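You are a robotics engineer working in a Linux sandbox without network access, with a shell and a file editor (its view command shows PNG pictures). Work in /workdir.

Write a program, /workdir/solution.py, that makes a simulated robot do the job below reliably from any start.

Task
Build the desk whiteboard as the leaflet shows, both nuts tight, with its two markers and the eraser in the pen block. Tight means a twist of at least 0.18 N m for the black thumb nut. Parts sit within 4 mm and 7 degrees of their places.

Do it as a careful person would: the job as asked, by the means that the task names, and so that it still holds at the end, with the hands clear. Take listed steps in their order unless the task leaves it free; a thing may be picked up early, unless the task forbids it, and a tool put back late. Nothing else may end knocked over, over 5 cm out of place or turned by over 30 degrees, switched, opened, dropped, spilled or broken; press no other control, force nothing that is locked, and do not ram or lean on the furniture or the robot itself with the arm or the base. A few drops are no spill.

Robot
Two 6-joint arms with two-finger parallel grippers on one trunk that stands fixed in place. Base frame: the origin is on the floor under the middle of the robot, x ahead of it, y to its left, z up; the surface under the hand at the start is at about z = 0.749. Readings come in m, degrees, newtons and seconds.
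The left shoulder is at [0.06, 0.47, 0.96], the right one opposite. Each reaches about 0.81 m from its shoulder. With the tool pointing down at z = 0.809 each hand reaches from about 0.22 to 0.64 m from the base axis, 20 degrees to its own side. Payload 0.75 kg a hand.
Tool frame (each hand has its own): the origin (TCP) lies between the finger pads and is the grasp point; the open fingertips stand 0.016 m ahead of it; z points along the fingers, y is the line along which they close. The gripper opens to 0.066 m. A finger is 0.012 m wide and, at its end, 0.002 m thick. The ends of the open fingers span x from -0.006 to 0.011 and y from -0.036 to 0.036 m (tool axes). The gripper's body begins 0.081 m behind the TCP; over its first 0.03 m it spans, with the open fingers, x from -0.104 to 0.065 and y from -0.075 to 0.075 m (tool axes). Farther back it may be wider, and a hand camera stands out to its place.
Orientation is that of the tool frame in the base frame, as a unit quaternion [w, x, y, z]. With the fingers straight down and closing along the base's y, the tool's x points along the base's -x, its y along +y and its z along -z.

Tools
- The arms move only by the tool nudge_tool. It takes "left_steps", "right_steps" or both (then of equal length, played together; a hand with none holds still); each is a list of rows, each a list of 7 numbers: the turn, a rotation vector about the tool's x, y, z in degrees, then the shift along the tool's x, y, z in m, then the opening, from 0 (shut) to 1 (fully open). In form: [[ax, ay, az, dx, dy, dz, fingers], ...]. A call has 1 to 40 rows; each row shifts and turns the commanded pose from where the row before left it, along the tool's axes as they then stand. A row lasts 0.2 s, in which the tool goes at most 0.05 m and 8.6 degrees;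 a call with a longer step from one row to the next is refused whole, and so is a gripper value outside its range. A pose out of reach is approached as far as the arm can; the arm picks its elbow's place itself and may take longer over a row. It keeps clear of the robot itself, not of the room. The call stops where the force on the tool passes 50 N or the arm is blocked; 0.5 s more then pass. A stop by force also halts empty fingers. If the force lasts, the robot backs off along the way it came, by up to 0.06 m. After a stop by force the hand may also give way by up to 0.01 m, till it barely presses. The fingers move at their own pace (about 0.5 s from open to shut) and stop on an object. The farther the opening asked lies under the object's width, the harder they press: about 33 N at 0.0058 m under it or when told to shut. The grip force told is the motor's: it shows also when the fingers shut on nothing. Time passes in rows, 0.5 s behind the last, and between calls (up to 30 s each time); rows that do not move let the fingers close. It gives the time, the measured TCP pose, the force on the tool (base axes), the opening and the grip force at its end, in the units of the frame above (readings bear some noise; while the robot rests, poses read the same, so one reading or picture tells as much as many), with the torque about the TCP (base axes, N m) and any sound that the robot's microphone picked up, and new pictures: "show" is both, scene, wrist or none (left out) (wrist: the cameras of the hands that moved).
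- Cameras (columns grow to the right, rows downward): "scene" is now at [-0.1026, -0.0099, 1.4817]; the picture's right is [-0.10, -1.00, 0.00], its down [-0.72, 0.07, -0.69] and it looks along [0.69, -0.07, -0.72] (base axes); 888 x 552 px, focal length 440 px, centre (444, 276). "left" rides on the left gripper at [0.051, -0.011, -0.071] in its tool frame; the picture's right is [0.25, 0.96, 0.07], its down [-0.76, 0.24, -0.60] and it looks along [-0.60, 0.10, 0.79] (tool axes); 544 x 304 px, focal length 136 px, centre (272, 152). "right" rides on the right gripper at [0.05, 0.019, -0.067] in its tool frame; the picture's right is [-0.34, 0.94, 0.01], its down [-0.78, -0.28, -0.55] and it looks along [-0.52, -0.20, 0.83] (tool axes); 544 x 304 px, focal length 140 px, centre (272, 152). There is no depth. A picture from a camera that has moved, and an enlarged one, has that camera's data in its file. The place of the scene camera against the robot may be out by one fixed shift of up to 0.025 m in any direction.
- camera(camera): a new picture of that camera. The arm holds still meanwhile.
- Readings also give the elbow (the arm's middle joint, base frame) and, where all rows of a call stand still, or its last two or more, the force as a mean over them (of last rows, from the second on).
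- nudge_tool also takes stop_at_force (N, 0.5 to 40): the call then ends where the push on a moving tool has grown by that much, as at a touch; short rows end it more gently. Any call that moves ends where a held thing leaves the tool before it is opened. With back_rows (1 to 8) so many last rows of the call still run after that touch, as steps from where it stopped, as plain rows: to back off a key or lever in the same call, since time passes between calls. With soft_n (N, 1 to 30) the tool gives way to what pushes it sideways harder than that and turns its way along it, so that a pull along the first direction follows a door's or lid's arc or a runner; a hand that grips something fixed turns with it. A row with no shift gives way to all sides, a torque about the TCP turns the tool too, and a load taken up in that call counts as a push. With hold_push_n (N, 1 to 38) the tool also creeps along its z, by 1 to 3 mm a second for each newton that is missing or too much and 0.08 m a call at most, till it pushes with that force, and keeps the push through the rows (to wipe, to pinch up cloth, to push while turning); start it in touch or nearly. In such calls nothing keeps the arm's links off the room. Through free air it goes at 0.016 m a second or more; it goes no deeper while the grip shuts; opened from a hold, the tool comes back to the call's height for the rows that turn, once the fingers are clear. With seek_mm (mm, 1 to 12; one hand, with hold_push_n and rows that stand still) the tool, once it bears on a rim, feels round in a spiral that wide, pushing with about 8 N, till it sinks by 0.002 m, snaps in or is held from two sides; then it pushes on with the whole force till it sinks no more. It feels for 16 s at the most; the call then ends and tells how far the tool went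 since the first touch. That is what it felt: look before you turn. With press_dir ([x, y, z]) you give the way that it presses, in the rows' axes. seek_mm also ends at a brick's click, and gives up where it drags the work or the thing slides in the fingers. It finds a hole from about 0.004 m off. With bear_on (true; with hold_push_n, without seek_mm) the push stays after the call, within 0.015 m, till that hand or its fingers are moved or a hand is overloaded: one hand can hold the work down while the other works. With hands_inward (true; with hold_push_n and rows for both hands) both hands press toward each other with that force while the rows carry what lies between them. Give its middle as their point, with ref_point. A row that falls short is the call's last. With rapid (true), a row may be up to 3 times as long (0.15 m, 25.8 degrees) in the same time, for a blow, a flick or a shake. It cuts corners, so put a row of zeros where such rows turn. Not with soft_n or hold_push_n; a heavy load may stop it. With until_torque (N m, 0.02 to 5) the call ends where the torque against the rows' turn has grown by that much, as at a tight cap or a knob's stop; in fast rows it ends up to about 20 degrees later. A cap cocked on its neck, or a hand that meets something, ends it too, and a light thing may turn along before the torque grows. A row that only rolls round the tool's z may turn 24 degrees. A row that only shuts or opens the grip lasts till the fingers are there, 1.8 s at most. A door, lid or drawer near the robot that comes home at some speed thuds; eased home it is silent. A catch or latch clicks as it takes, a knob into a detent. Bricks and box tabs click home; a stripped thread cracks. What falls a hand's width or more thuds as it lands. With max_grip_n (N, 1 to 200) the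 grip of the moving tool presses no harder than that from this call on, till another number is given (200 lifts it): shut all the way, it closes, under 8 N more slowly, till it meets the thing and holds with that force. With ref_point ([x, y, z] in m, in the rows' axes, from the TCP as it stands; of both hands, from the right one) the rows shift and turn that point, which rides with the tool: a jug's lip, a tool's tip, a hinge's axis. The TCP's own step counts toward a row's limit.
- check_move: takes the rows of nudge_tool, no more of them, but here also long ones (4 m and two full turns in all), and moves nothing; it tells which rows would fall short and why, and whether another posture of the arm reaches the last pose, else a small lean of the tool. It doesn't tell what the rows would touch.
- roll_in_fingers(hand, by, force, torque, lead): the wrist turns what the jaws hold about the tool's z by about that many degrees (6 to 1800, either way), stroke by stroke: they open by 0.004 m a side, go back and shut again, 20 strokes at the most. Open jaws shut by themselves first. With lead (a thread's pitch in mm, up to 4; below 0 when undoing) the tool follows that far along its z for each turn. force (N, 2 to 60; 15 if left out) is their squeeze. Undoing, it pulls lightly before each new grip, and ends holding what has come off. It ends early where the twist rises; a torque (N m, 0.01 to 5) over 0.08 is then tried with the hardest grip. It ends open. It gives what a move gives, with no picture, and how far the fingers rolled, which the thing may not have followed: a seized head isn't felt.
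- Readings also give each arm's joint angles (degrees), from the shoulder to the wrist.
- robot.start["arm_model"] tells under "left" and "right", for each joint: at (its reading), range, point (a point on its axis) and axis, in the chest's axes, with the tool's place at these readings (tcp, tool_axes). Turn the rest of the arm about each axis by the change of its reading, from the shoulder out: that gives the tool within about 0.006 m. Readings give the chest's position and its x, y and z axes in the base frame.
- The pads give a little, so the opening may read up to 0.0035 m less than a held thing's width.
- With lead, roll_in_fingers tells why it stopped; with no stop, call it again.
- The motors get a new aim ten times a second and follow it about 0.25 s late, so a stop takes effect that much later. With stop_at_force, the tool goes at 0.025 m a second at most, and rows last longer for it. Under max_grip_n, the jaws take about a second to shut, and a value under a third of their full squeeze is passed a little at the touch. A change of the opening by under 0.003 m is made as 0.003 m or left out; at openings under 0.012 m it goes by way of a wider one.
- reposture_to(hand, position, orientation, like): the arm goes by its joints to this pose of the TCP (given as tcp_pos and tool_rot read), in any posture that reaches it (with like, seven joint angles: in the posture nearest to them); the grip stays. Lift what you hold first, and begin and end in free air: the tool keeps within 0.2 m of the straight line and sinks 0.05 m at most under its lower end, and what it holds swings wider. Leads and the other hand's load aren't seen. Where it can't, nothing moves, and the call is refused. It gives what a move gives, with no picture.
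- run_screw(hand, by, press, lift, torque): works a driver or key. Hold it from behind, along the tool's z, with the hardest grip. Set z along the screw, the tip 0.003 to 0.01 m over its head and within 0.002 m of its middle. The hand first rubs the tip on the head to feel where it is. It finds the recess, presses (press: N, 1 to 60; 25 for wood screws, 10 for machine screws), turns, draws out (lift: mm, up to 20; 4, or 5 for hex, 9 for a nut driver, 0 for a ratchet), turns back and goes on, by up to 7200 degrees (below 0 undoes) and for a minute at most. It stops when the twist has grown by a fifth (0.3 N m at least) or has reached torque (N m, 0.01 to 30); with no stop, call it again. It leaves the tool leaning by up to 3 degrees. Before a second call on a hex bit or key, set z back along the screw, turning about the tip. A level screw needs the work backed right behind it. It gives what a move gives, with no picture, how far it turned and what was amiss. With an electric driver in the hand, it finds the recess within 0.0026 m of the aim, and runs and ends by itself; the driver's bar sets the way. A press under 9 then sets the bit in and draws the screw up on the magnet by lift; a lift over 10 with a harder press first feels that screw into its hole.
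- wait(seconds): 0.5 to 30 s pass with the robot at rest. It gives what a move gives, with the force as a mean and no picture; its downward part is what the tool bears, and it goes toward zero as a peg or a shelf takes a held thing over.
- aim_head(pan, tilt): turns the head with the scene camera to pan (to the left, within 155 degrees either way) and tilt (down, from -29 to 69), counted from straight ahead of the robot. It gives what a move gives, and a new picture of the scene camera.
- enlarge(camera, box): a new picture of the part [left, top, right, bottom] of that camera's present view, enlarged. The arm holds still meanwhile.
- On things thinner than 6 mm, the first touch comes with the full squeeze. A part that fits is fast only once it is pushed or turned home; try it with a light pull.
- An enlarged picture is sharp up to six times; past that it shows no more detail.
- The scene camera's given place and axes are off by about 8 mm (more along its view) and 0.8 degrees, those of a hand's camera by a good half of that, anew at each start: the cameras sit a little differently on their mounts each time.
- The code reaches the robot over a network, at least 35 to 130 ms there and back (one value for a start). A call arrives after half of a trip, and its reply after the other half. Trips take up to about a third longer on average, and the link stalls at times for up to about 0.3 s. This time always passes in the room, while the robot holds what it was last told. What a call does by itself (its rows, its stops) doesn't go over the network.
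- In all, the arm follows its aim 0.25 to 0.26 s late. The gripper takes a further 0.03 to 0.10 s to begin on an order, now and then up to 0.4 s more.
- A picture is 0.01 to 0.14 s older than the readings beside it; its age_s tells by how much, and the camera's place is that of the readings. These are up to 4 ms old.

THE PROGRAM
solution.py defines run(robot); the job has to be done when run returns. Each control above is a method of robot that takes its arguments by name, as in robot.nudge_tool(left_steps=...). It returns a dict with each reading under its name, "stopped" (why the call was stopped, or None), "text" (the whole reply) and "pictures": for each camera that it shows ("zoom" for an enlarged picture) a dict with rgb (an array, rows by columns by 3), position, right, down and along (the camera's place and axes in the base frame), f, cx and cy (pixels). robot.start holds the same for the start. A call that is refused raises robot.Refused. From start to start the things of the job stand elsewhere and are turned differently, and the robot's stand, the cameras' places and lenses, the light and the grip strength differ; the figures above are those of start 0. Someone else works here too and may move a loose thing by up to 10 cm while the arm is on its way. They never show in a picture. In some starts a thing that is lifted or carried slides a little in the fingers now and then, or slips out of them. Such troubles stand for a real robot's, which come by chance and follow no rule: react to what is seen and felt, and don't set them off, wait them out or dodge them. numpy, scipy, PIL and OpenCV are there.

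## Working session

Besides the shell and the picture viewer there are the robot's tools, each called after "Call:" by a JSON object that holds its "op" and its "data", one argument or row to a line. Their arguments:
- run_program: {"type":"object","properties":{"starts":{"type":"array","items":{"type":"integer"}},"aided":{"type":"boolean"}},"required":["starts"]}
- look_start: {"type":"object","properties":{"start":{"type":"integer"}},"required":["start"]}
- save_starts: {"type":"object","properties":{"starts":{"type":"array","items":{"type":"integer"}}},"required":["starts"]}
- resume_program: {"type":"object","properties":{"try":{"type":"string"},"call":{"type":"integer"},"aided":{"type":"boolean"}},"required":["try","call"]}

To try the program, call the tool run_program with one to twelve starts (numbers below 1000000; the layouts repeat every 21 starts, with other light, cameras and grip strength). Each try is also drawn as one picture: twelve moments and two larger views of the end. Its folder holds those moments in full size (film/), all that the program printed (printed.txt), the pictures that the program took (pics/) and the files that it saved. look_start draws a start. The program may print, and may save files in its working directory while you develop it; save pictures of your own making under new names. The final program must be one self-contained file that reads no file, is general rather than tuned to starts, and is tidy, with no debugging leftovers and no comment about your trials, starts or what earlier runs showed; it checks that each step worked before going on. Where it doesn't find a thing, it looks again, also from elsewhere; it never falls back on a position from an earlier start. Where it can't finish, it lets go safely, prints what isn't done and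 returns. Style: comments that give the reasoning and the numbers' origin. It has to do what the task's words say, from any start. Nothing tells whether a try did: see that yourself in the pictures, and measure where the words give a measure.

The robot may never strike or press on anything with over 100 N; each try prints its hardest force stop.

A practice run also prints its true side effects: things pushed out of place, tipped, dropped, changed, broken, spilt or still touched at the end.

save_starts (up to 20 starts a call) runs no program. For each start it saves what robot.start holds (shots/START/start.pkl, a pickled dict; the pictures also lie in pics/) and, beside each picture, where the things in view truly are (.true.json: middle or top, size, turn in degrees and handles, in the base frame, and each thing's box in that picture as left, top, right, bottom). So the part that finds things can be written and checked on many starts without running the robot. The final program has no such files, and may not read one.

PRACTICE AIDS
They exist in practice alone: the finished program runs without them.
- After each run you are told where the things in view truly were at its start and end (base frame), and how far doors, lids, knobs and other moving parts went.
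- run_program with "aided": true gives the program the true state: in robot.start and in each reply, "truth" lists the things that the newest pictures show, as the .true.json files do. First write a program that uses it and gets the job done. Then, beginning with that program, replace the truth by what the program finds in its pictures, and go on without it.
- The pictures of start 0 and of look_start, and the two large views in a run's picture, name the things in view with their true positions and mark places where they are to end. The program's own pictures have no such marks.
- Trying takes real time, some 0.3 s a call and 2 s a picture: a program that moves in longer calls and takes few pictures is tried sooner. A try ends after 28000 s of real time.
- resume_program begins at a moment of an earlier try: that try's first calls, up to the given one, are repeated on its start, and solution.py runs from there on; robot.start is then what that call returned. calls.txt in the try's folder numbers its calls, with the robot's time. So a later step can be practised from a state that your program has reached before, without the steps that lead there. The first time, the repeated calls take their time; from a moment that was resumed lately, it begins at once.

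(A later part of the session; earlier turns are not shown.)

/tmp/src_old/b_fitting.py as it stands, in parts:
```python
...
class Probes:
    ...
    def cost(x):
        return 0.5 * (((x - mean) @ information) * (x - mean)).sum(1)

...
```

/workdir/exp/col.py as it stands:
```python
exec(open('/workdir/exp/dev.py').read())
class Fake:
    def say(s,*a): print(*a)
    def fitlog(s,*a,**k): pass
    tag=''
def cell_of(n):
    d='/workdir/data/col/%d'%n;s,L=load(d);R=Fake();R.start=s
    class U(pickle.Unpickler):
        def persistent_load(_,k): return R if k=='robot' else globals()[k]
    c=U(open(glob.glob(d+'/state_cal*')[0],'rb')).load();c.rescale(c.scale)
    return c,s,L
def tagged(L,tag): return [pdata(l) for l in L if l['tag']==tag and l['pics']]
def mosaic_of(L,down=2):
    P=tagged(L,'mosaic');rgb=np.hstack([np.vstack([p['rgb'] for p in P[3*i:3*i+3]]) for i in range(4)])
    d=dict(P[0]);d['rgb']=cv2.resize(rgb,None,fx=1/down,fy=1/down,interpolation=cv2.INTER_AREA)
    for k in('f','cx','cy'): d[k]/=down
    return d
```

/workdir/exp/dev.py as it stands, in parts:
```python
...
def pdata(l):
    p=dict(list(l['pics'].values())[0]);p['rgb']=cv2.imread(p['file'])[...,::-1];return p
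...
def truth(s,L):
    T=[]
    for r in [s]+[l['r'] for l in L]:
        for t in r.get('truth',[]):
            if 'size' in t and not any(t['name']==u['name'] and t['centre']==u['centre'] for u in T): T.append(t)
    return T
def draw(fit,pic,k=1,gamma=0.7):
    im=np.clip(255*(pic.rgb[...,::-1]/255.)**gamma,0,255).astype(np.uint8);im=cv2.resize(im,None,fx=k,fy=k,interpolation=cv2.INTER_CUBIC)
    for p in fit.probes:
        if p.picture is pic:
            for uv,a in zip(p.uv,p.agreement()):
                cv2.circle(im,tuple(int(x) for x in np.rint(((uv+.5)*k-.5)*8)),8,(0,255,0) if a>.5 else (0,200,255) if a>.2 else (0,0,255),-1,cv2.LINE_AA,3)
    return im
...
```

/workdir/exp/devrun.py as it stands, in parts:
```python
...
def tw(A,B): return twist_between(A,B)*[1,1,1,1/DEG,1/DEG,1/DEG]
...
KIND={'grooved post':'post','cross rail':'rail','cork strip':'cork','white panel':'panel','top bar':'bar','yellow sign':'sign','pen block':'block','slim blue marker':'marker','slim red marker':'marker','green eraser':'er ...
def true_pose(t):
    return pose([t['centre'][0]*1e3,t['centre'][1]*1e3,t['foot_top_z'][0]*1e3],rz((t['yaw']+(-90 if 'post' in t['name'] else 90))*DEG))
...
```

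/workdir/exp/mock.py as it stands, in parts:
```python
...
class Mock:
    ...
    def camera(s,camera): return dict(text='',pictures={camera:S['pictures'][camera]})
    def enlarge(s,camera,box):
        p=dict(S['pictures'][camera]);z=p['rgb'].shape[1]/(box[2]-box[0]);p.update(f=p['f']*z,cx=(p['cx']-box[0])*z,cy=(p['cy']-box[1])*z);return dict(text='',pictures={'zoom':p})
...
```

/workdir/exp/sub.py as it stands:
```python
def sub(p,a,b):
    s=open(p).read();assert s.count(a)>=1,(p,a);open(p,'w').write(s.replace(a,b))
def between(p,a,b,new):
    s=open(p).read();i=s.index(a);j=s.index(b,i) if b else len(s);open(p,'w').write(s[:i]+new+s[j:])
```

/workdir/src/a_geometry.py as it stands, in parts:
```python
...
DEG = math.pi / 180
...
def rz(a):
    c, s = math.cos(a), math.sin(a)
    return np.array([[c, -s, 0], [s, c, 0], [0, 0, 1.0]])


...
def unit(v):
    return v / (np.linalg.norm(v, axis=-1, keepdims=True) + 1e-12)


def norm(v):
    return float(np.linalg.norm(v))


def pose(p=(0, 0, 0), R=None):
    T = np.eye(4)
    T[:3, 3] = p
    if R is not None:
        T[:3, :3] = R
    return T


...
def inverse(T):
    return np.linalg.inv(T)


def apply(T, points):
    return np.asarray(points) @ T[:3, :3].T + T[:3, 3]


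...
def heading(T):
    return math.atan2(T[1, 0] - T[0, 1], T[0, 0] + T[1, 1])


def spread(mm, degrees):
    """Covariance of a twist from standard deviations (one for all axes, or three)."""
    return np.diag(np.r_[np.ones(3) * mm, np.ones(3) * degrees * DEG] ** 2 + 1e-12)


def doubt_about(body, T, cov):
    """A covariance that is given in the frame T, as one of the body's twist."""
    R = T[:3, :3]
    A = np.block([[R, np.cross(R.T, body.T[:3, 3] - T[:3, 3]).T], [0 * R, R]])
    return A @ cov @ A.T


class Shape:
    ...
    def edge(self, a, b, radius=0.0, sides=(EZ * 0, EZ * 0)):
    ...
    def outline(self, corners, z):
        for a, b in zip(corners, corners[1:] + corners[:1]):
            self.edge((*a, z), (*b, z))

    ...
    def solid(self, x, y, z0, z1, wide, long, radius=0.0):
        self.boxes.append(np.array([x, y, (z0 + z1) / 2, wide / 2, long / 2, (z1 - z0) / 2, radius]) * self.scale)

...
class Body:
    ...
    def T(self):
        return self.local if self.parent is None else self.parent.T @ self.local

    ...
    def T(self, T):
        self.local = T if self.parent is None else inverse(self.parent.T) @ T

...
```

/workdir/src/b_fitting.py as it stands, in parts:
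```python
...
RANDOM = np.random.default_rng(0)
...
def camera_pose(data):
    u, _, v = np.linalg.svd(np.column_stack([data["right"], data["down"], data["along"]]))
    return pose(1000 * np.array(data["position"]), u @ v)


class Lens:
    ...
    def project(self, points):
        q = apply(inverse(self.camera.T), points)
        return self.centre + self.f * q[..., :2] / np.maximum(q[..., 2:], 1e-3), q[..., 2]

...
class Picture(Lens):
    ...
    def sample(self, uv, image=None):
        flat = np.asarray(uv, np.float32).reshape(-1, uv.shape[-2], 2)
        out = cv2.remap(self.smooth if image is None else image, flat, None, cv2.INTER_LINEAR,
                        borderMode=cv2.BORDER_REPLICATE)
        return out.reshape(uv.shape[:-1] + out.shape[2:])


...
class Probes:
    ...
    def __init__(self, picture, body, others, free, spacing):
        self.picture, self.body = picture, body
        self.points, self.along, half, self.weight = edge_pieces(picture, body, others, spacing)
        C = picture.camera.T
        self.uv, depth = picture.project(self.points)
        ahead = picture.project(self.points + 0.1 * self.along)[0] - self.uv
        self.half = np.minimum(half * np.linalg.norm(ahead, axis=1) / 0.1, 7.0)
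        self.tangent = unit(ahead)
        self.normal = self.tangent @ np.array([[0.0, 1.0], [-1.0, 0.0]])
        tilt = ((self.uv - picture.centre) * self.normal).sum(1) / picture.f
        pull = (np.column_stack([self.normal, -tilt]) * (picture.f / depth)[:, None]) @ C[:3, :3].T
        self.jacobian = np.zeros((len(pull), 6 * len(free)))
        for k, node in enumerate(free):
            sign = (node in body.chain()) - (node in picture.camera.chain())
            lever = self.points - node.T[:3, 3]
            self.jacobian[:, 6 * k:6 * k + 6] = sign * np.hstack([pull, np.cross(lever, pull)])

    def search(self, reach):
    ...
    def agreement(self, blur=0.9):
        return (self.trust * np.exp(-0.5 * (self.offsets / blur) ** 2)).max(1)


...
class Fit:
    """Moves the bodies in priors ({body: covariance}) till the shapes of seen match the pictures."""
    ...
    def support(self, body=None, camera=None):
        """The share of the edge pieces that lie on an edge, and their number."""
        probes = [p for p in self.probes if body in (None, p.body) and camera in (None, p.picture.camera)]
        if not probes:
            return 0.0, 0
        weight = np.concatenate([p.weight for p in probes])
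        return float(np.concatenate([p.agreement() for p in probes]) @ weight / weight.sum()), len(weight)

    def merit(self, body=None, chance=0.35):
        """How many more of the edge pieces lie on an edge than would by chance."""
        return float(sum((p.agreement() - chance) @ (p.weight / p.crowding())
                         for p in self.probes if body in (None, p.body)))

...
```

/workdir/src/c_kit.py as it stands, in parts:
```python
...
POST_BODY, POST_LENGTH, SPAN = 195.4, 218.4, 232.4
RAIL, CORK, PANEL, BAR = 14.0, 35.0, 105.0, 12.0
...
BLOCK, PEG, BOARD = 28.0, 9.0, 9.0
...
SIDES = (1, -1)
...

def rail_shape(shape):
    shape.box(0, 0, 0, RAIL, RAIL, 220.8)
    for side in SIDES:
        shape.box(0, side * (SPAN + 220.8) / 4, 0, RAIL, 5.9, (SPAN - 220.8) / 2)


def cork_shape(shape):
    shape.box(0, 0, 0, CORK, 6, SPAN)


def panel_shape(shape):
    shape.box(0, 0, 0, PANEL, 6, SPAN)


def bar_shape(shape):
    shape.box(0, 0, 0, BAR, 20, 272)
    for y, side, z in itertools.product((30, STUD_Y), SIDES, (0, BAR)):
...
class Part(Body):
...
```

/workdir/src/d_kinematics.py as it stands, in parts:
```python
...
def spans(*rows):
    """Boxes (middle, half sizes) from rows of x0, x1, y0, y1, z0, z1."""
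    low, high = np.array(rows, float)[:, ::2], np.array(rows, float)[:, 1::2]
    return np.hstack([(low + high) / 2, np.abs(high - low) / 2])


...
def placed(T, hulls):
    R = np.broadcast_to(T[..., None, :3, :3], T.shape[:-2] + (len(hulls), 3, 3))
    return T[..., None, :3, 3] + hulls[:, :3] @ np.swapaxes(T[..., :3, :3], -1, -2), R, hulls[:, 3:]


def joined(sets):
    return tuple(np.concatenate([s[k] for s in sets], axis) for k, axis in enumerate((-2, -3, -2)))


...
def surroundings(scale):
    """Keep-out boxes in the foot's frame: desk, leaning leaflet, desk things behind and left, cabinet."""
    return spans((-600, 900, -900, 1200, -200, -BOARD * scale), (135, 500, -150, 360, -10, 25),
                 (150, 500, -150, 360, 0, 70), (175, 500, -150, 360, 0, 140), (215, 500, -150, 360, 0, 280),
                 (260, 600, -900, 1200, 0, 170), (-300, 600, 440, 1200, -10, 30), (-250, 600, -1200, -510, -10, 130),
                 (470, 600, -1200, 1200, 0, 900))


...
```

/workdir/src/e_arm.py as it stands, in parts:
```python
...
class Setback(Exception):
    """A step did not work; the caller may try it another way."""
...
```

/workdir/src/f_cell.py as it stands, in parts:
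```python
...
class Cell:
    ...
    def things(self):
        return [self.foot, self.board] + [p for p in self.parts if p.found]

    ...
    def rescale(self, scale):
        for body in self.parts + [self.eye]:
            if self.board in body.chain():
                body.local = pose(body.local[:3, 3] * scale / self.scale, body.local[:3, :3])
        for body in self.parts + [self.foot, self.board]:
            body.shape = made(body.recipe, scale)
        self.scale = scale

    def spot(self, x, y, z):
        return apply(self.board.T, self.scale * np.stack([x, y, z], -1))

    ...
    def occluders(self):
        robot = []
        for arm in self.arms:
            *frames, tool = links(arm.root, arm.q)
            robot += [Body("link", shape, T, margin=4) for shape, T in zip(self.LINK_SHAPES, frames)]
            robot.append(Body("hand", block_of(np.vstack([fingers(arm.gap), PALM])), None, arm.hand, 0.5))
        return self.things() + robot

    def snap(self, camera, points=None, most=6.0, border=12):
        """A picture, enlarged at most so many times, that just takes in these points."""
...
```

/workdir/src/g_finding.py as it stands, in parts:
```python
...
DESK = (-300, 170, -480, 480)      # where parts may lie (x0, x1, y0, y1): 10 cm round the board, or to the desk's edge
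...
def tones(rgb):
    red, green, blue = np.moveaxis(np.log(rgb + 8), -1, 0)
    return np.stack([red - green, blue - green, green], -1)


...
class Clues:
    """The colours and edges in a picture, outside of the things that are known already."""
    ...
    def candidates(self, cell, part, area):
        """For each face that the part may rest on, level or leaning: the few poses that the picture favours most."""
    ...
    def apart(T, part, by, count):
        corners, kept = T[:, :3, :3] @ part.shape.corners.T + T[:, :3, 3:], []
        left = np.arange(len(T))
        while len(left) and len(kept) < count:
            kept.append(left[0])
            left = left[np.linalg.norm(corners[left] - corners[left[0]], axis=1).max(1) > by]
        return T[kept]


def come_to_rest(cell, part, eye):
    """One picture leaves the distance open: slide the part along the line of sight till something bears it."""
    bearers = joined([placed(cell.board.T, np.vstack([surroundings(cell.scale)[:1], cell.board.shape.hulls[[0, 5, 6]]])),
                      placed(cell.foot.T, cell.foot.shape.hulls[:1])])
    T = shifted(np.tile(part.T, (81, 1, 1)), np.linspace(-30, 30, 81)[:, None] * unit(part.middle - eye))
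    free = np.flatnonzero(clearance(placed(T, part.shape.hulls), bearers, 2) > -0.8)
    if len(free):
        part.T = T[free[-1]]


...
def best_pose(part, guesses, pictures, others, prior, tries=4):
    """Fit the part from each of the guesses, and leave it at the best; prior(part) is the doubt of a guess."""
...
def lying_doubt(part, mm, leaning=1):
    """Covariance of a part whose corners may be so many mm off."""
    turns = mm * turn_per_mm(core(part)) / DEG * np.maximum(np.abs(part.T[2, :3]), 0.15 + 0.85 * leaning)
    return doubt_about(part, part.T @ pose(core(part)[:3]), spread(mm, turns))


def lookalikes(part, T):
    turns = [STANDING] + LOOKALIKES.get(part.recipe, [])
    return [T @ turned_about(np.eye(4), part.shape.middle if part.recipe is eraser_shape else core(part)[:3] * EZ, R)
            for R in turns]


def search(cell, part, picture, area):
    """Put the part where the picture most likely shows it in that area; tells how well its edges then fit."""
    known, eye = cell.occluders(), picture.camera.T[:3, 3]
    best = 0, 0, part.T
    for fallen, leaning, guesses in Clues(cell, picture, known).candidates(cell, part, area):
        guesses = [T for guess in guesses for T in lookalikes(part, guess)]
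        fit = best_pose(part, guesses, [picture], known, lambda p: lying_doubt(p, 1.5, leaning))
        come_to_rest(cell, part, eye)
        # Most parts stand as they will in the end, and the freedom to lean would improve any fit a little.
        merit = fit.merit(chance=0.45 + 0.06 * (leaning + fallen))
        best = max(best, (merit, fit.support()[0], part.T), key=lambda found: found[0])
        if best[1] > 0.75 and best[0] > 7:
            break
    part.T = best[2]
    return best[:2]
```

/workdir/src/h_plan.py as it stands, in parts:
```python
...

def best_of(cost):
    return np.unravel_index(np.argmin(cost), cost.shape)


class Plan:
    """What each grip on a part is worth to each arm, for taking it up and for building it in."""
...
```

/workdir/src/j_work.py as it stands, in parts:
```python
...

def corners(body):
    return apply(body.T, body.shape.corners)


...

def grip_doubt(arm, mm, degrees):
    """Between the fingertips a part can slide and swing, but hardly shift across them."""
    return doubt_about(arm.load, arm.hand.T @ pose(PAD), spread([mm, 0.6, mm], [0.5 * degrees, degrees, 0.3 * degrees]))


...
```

View /workdir/v/p.png

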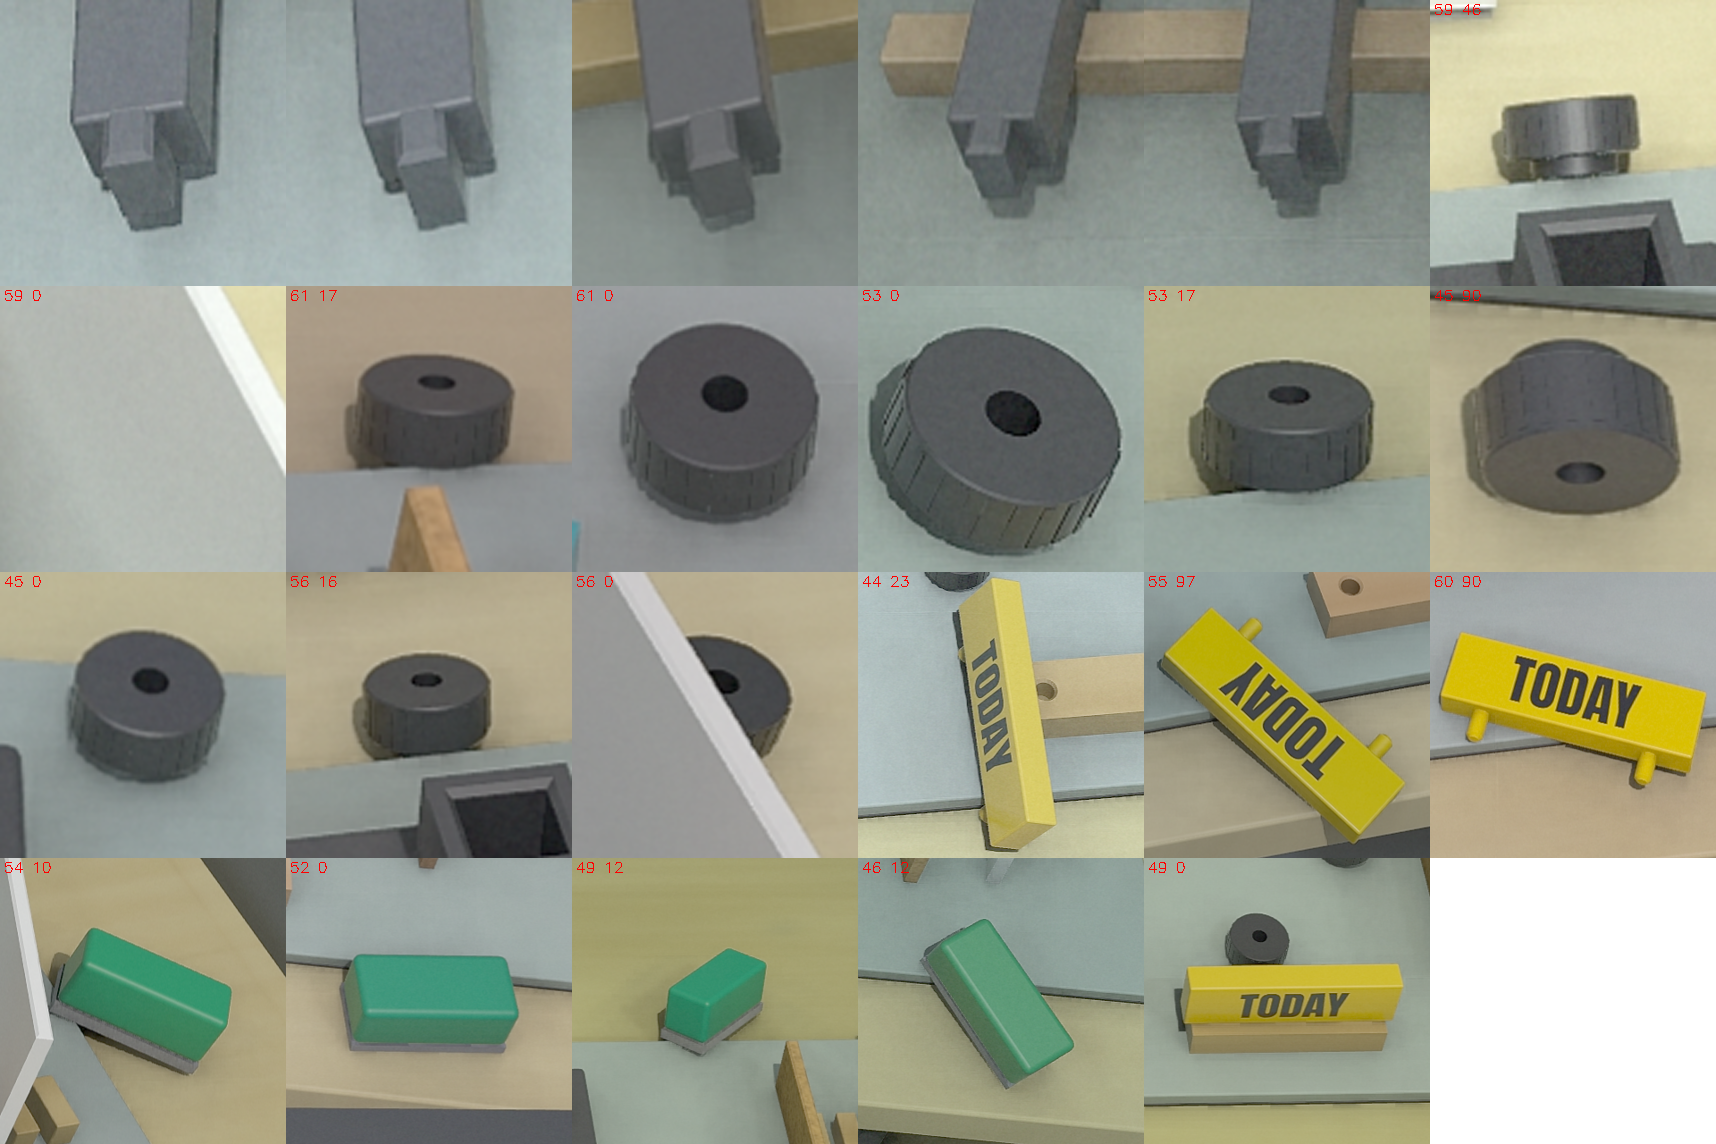

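```bash
cd /workdir && python3 - <<'E'
exec(open('exp/sub.py').read())
between('src/c_kit.py',"def rail_shape","def cork_shape",'''def rail_shape(shape):
    # The tongues at its ends are 5.9 thick, and 4.4 at their bevelled top and bottom.
    half = [(7, 110.4), (2.2, 110.4), (2.2, SPAN / 2)]
    half += [(-x, y) for x, y in half[::-1]]
    section = half + [(-x, -y) for x, y in half]
    for z in (0, RAIL):
        shape.outline(section, z)
    for x, y in section:
        x = math.copysign(max(abs(x), 2.95), x)
        shape.edge((x, y, 0.7), (x, y, RAIL - 0.7))
    shape.solid(0, 0, 0, RAIL, RAIL, 220.8)
    for side in SIDES:
        shape.solid(0, side * (SPAN + 220.8) / 4, 0, RAIL, 5.9, (SPAN - 220.8) / 2)


''')
f='src/b_fitting.py'
sub(f,"        self.jacobian = np.zeros((len(pull)","        self.facing = unit(pull) @ body.T[:3, :3]\n        self.jacobian = np.zeros((len(pull)")
sub(f,"    def merit(self",'''    def least_support(self, body, camera=None):
        """The same share along the body's weakest axis: a bar that has slid lengthwise is off at its ends alone."""
        good, total = np.full(3, 0.4), np.ones(3)
        for p in self.probes:
            if p.body is body and camera in (None, p.picture.camera):
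                good += (p.agreement() * p.weight) @ p.facing ** 2
                total += p.weight @ p.facing ** 2
        return float((good / total).min())

    def merit(self''')
f='src/g_finding.py'
sub(f,'''    bearers = joined([placed(cell.board.T, np.vstack([surroundings(cell.scale)[:1], cell.board.shape.hulls[[0, 5, 6]]])),
                      placed(cell.foot.T, cell.foot.shape.hulls[:1])])
''','''    floors = cell.scale * spans((-200, -105, 335, 365, 0, 4), (-195, -181, -210, -130, 0, 5))      # of the holders
    bearers = placed(cell.board.T, np.vstack([surroundings(cell.scale)[0], cell.board.shape.hulls[[0, 5, 6]],
                                              cell.foot.shape.hulls[0], floors]))
''')
between(f,"def search(cell",None,'''def search(cell, part, picture, area):
    """Put the part where the picture most likely shows it in that area; tells whether it does show there."""
    part.found = False
    known, eye = cell.occluders(), picture.camera.T[:3, 3]
    best = 0, 0, part.T, True
    for fallen, leaning, guesses in Clues(cell, picture, known).candidates(cell, part, area):
        guesses = [T for guess in guesses for T in lookalikes(part, guess)]
        fit = best_pose(part, guesses, [picture], known, lambda p: lying_doubt(p, 1.5, leaning))
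        come_to_rest(cell, part, eye)
        # Most parts stand as they will in the end, and the freedom to lean would improve any fit a little.
        merit = fit.merit(chance=0.45 + 0.06 * (leaning + fallen))
        best = max(best, (merit, fit.least_support(part), part.T, bool(leaning)), key=lambda found: found[0])
        if fit.support()[0] > 0.72 and merit > 6:
            break
    merit, support, part.T, part.sways = best
    part.found = merit > 2.2 and support > 0.42
    cell.robot.say("  search", part.name, "m %.1f s %.2f" % (merit, support), part.found, "lean" * part.sways, np.rint(apply(inverse(cell.board.T), part.middle) / cell.scale), "up", part.T[:3, 2])  #DEV
    globals()["LAST"] = best  #DEV
    return part.found


def area_about(cell, part, by):
    x, y, _ = apply(inverse(cell.board.T), part.middle) / cell.scale
    return x - by, x + by, y - by, y + by


def find_board(cell):
    """The foot is the one dark oblong on the desk; the board's own edges then place the scene camera against it."""
    picture, told = cell.snap(cell.eye), cell.eye.T
    grid = np.moveaxis(np.mgrid[200:900:4, -560:560:4, 775:776], 0, -1)[:, :, 0]
    shade = tones(picture.sample(picture.project(grid)[0]))[..., 2]
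    yaws, contrast = np.arange(-30, 31, 2) * DEG, []
    for yaw in yaws:
        out = (np.abs(np.moveaxis(np.mgrid[-180:181:4, -180:181:4], 0, -1) @ rz(yaw)[:2, :2]) - (66, 146)).max(-1)
        inside, rim = out < 0, (out > 0) & (out < 18)
        contrast.append(cv2.filter2D(shade, -1, rim / rim.sum() - inside / inside.sum()))
    contrast, fixtures = np.array(contrast), [cell.foot, cell.board]
    for _ in range(4):
        k, i, j = best_of(-contrast)
        contrast[:, max(i - 8, 0):i + 8, max(j - 8, 0):j + 8] = 0
        cell.board.T = pose((*grid[i, j, :2], 749 + BOARD), rz(yaws[k]))
        cell.eye.T = told
        for mm, degrees in ((22, 1.2), (10, 0.7)):
            # Turning the camera about the foot keeps the foot, which is placed already, where it is in the picture.
            doubt = doubt_about(cell.eye, cell.foot.T, spread(0.25 * mm, 1.5 * degrees))
            sight = np.r_[mm * unit(cell.foot.middle - told[:3, 3]), 0, 0, 0]
            fit = Fit([picture], fixtures, fixtures, {cell.eye: doubt + np.outer(sight, sight)}, tries=40, spacing=4)
        cell.robot.say("  board", grid[i, j], fit.support())  #DEV
        if fit.support()[0] > 0.5:
            cell.board.found = True
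            return
    raise Setback("the framing board with the foot is not to be seen")


def panorama(cell):
    """The whole desk, put together from six enlarged pictures."""
    lens = cell.eye.lens
    wide, high = (lens.size // 3).tolist()
    top = int(np.clip(lens.project(cell.spot(-40, 0, 20))[0][1] - high, 0, high))
    tiles = [[cell.robot.enlarge(camera="scene", box=[u, v, u + wide, v + high])["pictures"]["zoom"]
              for u in (0, wide, 2 * wide)] for v in (top, top + high)]
    return Picture({**tiles[0][0], "rgb": np.vstack([np.hstack([t["rgb"] for t in row]) for row in tiles])}, cell.eye)


def look_over(cell):
    """See that the loose parts still lie where they did, and look for those that don't."""
    picture, fixtures = panorama(cell), [cell.foot, cell.board]
    if not cell.calibration:
        Fit([picture], fixtures, cell.things(), {cell.eye: doubt_about(cell.eye, cell.foot.T, spread(2, 0.5))}, spacing=6)
    loose, known = [p for p in cell.parts if p.parent is cell.board], cell.occluders()
    for part in loose:
        if part.found:
            before = part.local
            fit = Fit([picture], [part], known, {part: lying_doubt(part, 0.6)}, tries=3, rounds=2, spacing=5)
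            part.found, part.local = fit.least_support(part) > 0.36 or fit.support()[1] < 15, before
            if not part.found: cell.robot.say("  gone", part.name, fit.support(), fit.least_support(part))  #DEV
    for part in loose:
        # Posts mirror the desk and have no colour of their own: far from their last place, much would pass for one.
        if not part.found:
            search(cell, part, picture, area_about(cell, part, 170) if part.recipe is post_shape else DESK)
''')
sub('src/h_plan.py','''def best_of(cost):
    return np.unravel_index(np.argmin(cost), cost.shape)


''','')
sub('src/a_geometry.py',"def pose(p=",'''def best_of(cost):
    return np.unravel_index(np.argmin(cost), cost.shape)


def pose(p=''')
open('src/c_kit.py','a').write('''

# The loose parts, the easiest to find first: what is known can't be taken for anything else.
KIT = [("block", block_shape), ("blue marker", marker_shape), ("red marker", marker_shape), ("cork", cork_shape),
       ("panel", panel_shape), ("eraser", eraser_shape), ("sign", sign_shape), ("bar", bar_shape),
       ("rail", rail_shape), ("rail", rail_shape), ("post", post_shape), ("post", post_shape),
       ("nut", nut_shape), ("nut", nut_shape)]
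''')
E
cat > exp/det3.py <<'E'
exec(open('/workdir/exp/col.py').read())
for n in map(int,sys.argv[1:]):
    c,s,L=cell_of(n);E0=c.eye.local;c.parts=[];d=pdata([l for l in L if l['name']=='aim_head'][0]);sc=c.scale;c.rescale(.97);c.eye.T=camera_pose(d);c.robot.say=lambda *a:print(*a[2:],end=' ')
    c.snap=lambda cam:Picture(d,cam);t0=time.time()
    try: find_board(c)
    except Setback as e: print(n,e);continue
    c.rescale(sc);a=tw(E0,c.eye.local);P=[Picture(x,c.eye) for x in tagged(L,'tiles')]
    f=Fit(P,c.things(),c.things(),{c.eye:doubt_about(c.eye,c.foot.T,spread(2,.5))},spacing=6)
    A={(t['name'],tuple(t['centre'])) for t in truth(s,L) if t['name'] in KIND}
    print(n,'%.1fs'%(time.time()-t0),a[:3],tw(E0,c.eye.local)[:3],'%.2f'%f.support()[0],len(A),[round(s[h+'_tcp_pos'][2],2) for h in('left','right')])
E
OMP_NUM_THREADS=1 python3 exp/det3.py $(seq 42 61) | sed -E 's/([0-9]\.[0-9]{2})[0-9]+/\1/g'
```

```text
(0.68, 831) 42 0.8s [-0.39  1.51 -0.26] [-0.07  1.94 -0.48] 0.71 14 [0.99, 1.1]
(0.66, 675) 43 0.8s [-1.32 -4.06 -1.28] [-0.63 -1.01 -1.24] 0.71 14 [1.08, 0.98]
(0.74, 829) 44 0.8s [2.69 1.84 1.31] [2.11 4.74 0.75] 0.74 14 [1.01, 1.03]
(0.74, 775) 45 0.8s [1.   0.45 0.96] [ 0.68 -0.59  0.1 ] 0.76 14 [1.03, 0.99]
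(0.74, 664) 46 0.8s [ 1.71 -0.22  1.32] [1.08 2.73 0.66] 0.78 14 [1.08, 0.98]
(0.19, 599) (0.21, 591) (0.20, 642) (0.75, 850) 47 2.2s [-0.59  1.74 -0.66] [-0.15  3.75  0.51] 0.76 14 [1.03, 1.05]
(0.17, 684) (0.18, 737) (0.17, 704) (0.20, 702) 48 the framing board with the foot is not to be seen
(0.69, 717) 49 0.8s [-1.71 -7.3  -1.03] [-0.85 -4.32 -0.55] 0.74 14 [1.06, 1.04]
(0.29, 542) (0.30, 554) (0.27, 554) (0.67, 822) 50 1.8s [ 0.19  3.41 -0.3 ] [ 0.23  0.34 -0.05] 0.71 14 [1.03, 1.12]
(0.72, 725) 51 0.8s [ 0.26 -1.29  0.67] [-0.09 -2.63  0.24] 0.74 14 [1.01, 0.98]
(0.71, 720) 52 0.8s [2.13 5.83 2.37] [1.22 4.69 1.52] 0.73 14 [1.06, 1.05]
(0.18, 748) (0.19, 769) (0.16, 740) (0.18, 762) 53 the framing board with the foot is not to be seen
(0.74, 821) 54 0.8s [-1.32  1.08 -0.76] [-1.3   1.08 -1.1 ] 0.77 14 [1.06, 1.03]
(0.71, 822) 55 0.8s [-1.24 -1.97 -0.55] [-1.8  -3.83 -1.31] 0.74 14 [1.03, 1.0]
(0.21, 723) (0.21, 700) (0.21, 679) (0.22, 676) 56 the framing board with the foot is not to be seen
(0.72, 727) 57 0.8s [-2.02 -0.25 -1.3 ] [-2.94 -1.12 -2.71] 0.74 14 [1.01, 1.02]
(0.76, 817) 58 0.9s [ 2.2  -0.39  1.2 ] [1.15 2.45 0.81] 0.75 14 [1.11, 1.02]
(0.70, 729) 59 0.8s [ 1.12 -4.49  1.73] [ 0.37 -0.58  0.13] 0.76 14 [1.02, 1.04]
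(0.70, 823) 60 0.8s [3.29 4.21 2.43] [1.78 1.71 0.88] 0.71 14 [1.09, 1.06]
(0.73, 818) 61 0.9s [ 0.01 -3.97 -0.32] [ 0.55 -3.33 -0.32] 0.73 14 [1.04, 1.04]
```

```bash
cd /workdir && python3 - <<'E'
exec(open('exp/sub.py').read())
f='src/g_finding.py'
between(f,"        out = (np.abs(np.moveaxis","    contrast, fixtures",'''        xy = np.moveaxis(np.mgrid[-180:181:4, -180:181:4], 0, -1) @ rz(yaw)[:2, :2]
        out = np.concatenate([xy, -xy], -1) - (66, 146, 66, 146)
        masks = [out.max(-1) < -6] + [(out[..., k] > 0) & (out.max(-1) < 18) for k in range(4)]
        inside, *rims = (cv2.filter2D(shade, -1, mask / mask.sum()) for mask in masks)
        contrast.append(np.min(rims, axis=0) - inside)
''')
sub(f,"(81, 1, 1)), np.linspace(-30, 30, 81)","(200, 1, 1)), np.linspace(-30, 30, 200)");sub(f,"bearers, 2) > -0.8","bearers, 2) > -0.15")
sub(f,"0.15 + 0.85 * leaning)","leaning)")
sub(f,'''    if not cell.calibration:
        Fit([picture], fixtures, cell.things(), {cell.eye: doubt_about(cell.eye, cell.foot.T, spread(2, 0.5))}, spacing=6)
''','')
sub(f,"def look_over(cell):","def look_over(cell, picture):");sub(f,"    picture, fixtures = panorama(cell), [cell.foot, cell.board]\n","")
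open(f,'a').write('''

def first_look(cell):
    find_board(cell)
    picture = panorama(cell)
    Fit([picture], cell.things(), cell.things(), {cell.eye: doubt_about(cell.eye, cell.foot.T, spread(2, 0.5))}, spacing=6)
    cell.parts = [Part(name, recipe, cell.scale, cell.board) for name, recipe in KIT]
    for part in cell.parts:
        part.T = pose(cell.spot(0, 350, 0))       # the search for the posts begins at their holders
    look_over(cell, picture)
    # The board alone is too flat to fix the camera's tilt well; what stands upright on it does.
    tall = [p for p in cell.parts if p.found and not p.sways and np.ptp(corners(p)[:, 2]) > 80]
    priors = {p: spread([1, 1, 0.05], [0, 0, 0.5]) for p in tall}
    priors[cell.eye] = doubt_about(cell.eye, cell.foot.T, spread(1, 0.3))
    Fit([picture], [cell.foot, cell.board] + tall, cell.things(), priors, spacing=5)
''')
s=open('src/j_work.py').read();i=s.index('def corners');j=s.index('def grip_doubt');blk=s[i:j];open('src/j_work.py','w').write(s[:i]+s[j:])
open('src/a_geometry.py','a').write('\n\n'+blk.rstrip()+'\n')
sub(f,"corners, kept = T[:, :3, :3] @","spots, kept = T[:, :3, :3] @");sub(f,"corners[left] - corners[left[0]]","spots[left] - spots[left[0]]")
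E
cat > exp/det1.py <<'E'
exec(open('/workdir/exp/col.py').read())
def compare(c,TR,part):
    F=true_pose([t for t in TR if 'foot' in t['name']][0]);name=part.name
    T=[t for t in TR if KIND.get(t['name'])==name.split()[-1] and (' ' not in name or name in t['name'])]
    m=apply(inverse(c.board.T),part.middle)
    d,t=min([(norm(apply(inverse(F),np.array(t['centre'])*1e3)-m),k) for k,t in enumerate(T)]+[(999,-1)])
    A=inverse(c.board.T)@part.T;tilt=math.acos(min(1,A[2,2]))/DEG
    dy=(heading(A)-heading(inverse(F)@true_pose(T[t])))/DEG if T else 0;per=360 if name in('post','block') else 1 if name[-3:] in('nut','ker') else 180;dy=(dy+per/2)%per-per/2
    return d,tilt,T[t]['tilt'] if T else 0,dy
for n in map(int,sys.argv[1:]):
    c,s,L=cell_of(n);TR=truth(s,L);E0=c.eye.local;c.parts=[];d=pdata([l for l in L if l['name']=='aim_head'][0]);sc=c.scale;c.rescale(.97);c.eye.T=camera_pose(d);S=[]
    c.robot.say=lambda *a:S.append(a[2]) if 'search' in a[0] else None
    M=mosaic_of(L);g=Picture(tagged(L,'tiles')[0],c.eye).grain;M['rgb']=np.clip(cv2.GaussianBlur(M['rgb'].astype('f4'),(0,0),.5)+RANDOM.normal(size=M['rgb'].shape)*g*.85,0,255)
    c.snap=lambda cam:Picture(d,cam);panorama=lambda c:Picture(M,c.eye);t0=time.time();first_look(c);c.rescale(sc);out=[]
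    for part,txt in zip(c.parts,S):
        dd,tilt,tt,dy=compare(c,TR,part)
        if dd>5 or abs(tilt-tt)>5 or abs(dy)>5 and tt<20 or not part.found: out.append('%s%s d%.0f tilt%.0f/%d yaw%.0f %s'%('NO '*(not part.found),part.name,dd,tilt,tt,dy,txt))
    c.robot.say=lambda *a:out.append(str(a)) if 'gone' in a[0] else None;t1=time.time();look_over(c,panorama(c))
    print(n,'%.0f+%.0fs'%(t1-t0,time.time()-t1),'g%.1f/%.1f'%(g,panorama(c).grain),tw(E0,c.eye.local)[:3].round(1),' | '.join(out),flush=True)
E
cat > det.sh <<'E'
export OMP_NUM_THREADS=1; (python3 exp/det1.py $(seq 42 51) > /tmp/a.txt 2>&1 & python3 exp/det1.py $(seq 52 61) > /tmp/b.txt 2>&1; wait); cat /tmp/a.txt /tmp/b.txt
E
sh det.sh
```

```text
42 13+1s g2.5/2.8 [ 0.2  2.7 -0.4] rail d2 tilt90/0 yaw-0 m 20.4 s 0.56 | NO nut d544 tilt0/0 yaw-0 m 0.0 s 0.00
43 16+0s g3.4/3.6 [-0.3 -0.6 -0.5] rail d4 tilt6/0 yaw0 m 17.6 s 0.58
44 12+0s g3.6/3.9 [2.1 4.3 0.8] sign d7 tilt9/23 yaw-1 m 12.5 s 0.49
45 13+0s g2.2/2.6 [ 0.6 -0.9  0.1] 
46 14+0s g2.6/2.9 [1.1 2.7 0.9] rail d3 tilt7/0 yaw-1 m 18.6 s 0.60
47 11+0s g1.6/2.0 [0.2 3.3 0.8] 
48 12+0s g1.9/2.3 [-0.4 -0.4 -0.5] 
49 14+0s g1.8/2.2 [-0.5 -3.8 -0.1] rail d4 tilt5/0 yaw-0 m 17.7 s 0.63 | post d1 tilt0/0 yaw90 m 13.7 s 0.49
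Traceback (most recent call last):
  File "/workdir/exp/det1.py", line 14, in <module>
    c.snap=lambda cam:Picture(d,cam);panorama=lambda c:Picture(M,c.eye);t0=time.time();first_look(c);c.rescale(sc);out=[]
                                                                                       ~~~~~~~~~~^^^
  File "/workdir/src/g_finding.py", line 303, in first_look
    find_board(cell)
    ~~~~~~~~~~^^^^^^
  File "/workdir/src/g_finding.py", line 274, in find_board
    raise Setback("the framing board with the foot is not to be seen")
Setback: the framing board with the foot is not to be seen
52 10+0s g2.3/2.6 [0.6 4.7 1. ] 
53 14+0s g2.6/2.9 [0.9 6.  0.2] nut d10 tilt20/17 yaw-0 m 5.5 s 0.62
54 12+0s g1.9/2.3 [-1.2  1.2 -0.9] rail d0 tilt90/0 yaw1 m 26.0 s 0.64
55 13+1s g1.8/2.2 [-1.5 -3.3 -1. ] post d3 tilt0/0 yaw90 m 28.8 s 0.60 | NO nut d546 tilt31/0 yaw0 m 0.5 s 0.24
56 14+0s g1.9/2.3 [-0.7 -2.1 -0.2] nut d8 tilt16/16 yaw-0 m 4.2 s 0.64 | nut d2 tilt9/0 yaw-0 m 4.1 s 0.69
57 14+0s g2.3/2.7 [-3.  -1.5 -2.6] rail d4 tilt6/0 yaw0 m 20.5 s 0.65 | post d4 tilt0/0 yaw-89 m 21.1 s 0.57
58 12+1s g1.8/2.2 [1.5 2.2 1.3] NO nut d688 tilt0/0 yaw0 m 0.0 s 0.00
59 12+1s g3.1/3.5 [ 0.5 -0.4  0.2] sign d11 tilt12/0 yaw-0 m 7.9 s 0.49 | nut d20 tilt90/46 yaw0 m 2.3 s 0.61 | NO nut d17 tilt140/46 yaw-0 m 1.6 s 0.50
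60 15+1s g2.4/2.7 [1.9 1.6 0.9] sign d12 tilt0/90 yaw-0 m 14.8 s 0.54 | rail d3 tilt90/0 yaw-1 m 22.8 s 0.64 | nut d13 tilt0/0 yaw-0 m 6.2 s 0.67 | NO nut d303 tilt90/0 yaw-0 m 0.4 s 0.47
Traceback (most recent call last):
  File "/workdir/exp/det1.py", line 14, in <module>
    c.snap=lambda cam:Picture(d,cam);panorama=lambda c:Picture(M,c.eye);t0=time.time();first_look(c);c.rescale(sc);out=[]
                                                                                       ~~~~~~~~~~^^^
  File "/workdir/src/g_finding.py", line 303, in first_look
    find_board(cell)
    ~~~~~~~~~~^^^^^^
  File "/workdir/src/g_finding.py", line 274, in find_board
    raise Setback("the framing board with the foot is not to be seen")
Setback: the framing board with the foot is not to be seen
```

```bash
cd /workdir && sed -i 's/print(\*a\[2:\],end/print(*a[1:],end/' exp/det3.py && OMP_NUM_THREADS=1 python3 exp/det3.py 50 61 50 61 | sed -E 's/([0-9]\.[0-9]{2})[0-9]+/\1/g'; OMP_NUM_THREADS=1 python3 - <<'E'
exec(open('/workdir/exp/col.py').read())
I=[]
for n in (50,61):
    c,s,L=cell_of(n);print(c.board.T[:3,3]);I.append((255*(pdata([l for l in L if l['name']=='aim_head'][0])['rgb'][200:,:,::-1]/255.)**.7).astype(np.uint8))
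for n in (46,60):
    c,s,L=cell_of(n);p=Picture(mosaic_of(L),c.eye);u,v=p.project(c.spot(-60,240,10))[0].astype(int);R=[b for b in c.parts if b.name=='rail']
    a=draw(Fit([p],R,c.things(),{},tries=1,spacing=5),p,2)[2*v-300:2*v+330,2*u-222:2*u+222]
    for b in R: search(c,b,p,DESK)
    I.append(np.hstack([a,draw(Fit([p],R,c.things(),{},tries=1,spacing=5),p,2)[2*v-300:2*v+330,2*u-222:2*u+222]]))
grid(I,2,'v/p.png')
E
```

```text
[ 896 -560  775] (0.29, 560) [ 896 -528  775] (0.31, 558) [ 476 -164  775] (0.33, 753) [ 860 -544  775] (0.26, 560) 50 the framing board with the foot is not to be seen
[ 596 -100  775] (0.30, 775) [ 204 -244  775] (0.17, 721) [840 -68 775] (0.35, 652) [596 -68 775] (0.26, 750) 61 the framing board with the foot is not to be seen
[ 896 -560  775] (0.29, 560) [ 896 -528  775] (0.31, 558) [ 476 -164  775] (0.39, 783) [ 860 -544  775] (0.26, 561) 50 the framing board with the foot is not to be seen
[ 596 -100  775] (0.30, 775) [ 204 -244  775] (0.17, 726) [840 -68 775] (0.35, 652) [596 -68 775] (0.27, 737) 61 the framing board with the foot is not to be seen
[ 437.8  -165.77  756.87]
[ 563.78 -110.44  759.61]
  search rail m 19.6 s 0.77 True lean [-54. 281.  18.] up [-0.02 -0.01  1.  ]
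  search rail m 21.6 s 0.62 True lean [-68. 233.  19.] up [-0.04  0.12  0.99]
  search rail m 25.6 s 0.70 True lean [-67. 293.  19.] up [-0.03  0.06  1.  ]
  search rail m 27.6 s 0.68 True  [-65. 254.  17.] up [-0.23  0.97 -0.  ]
```

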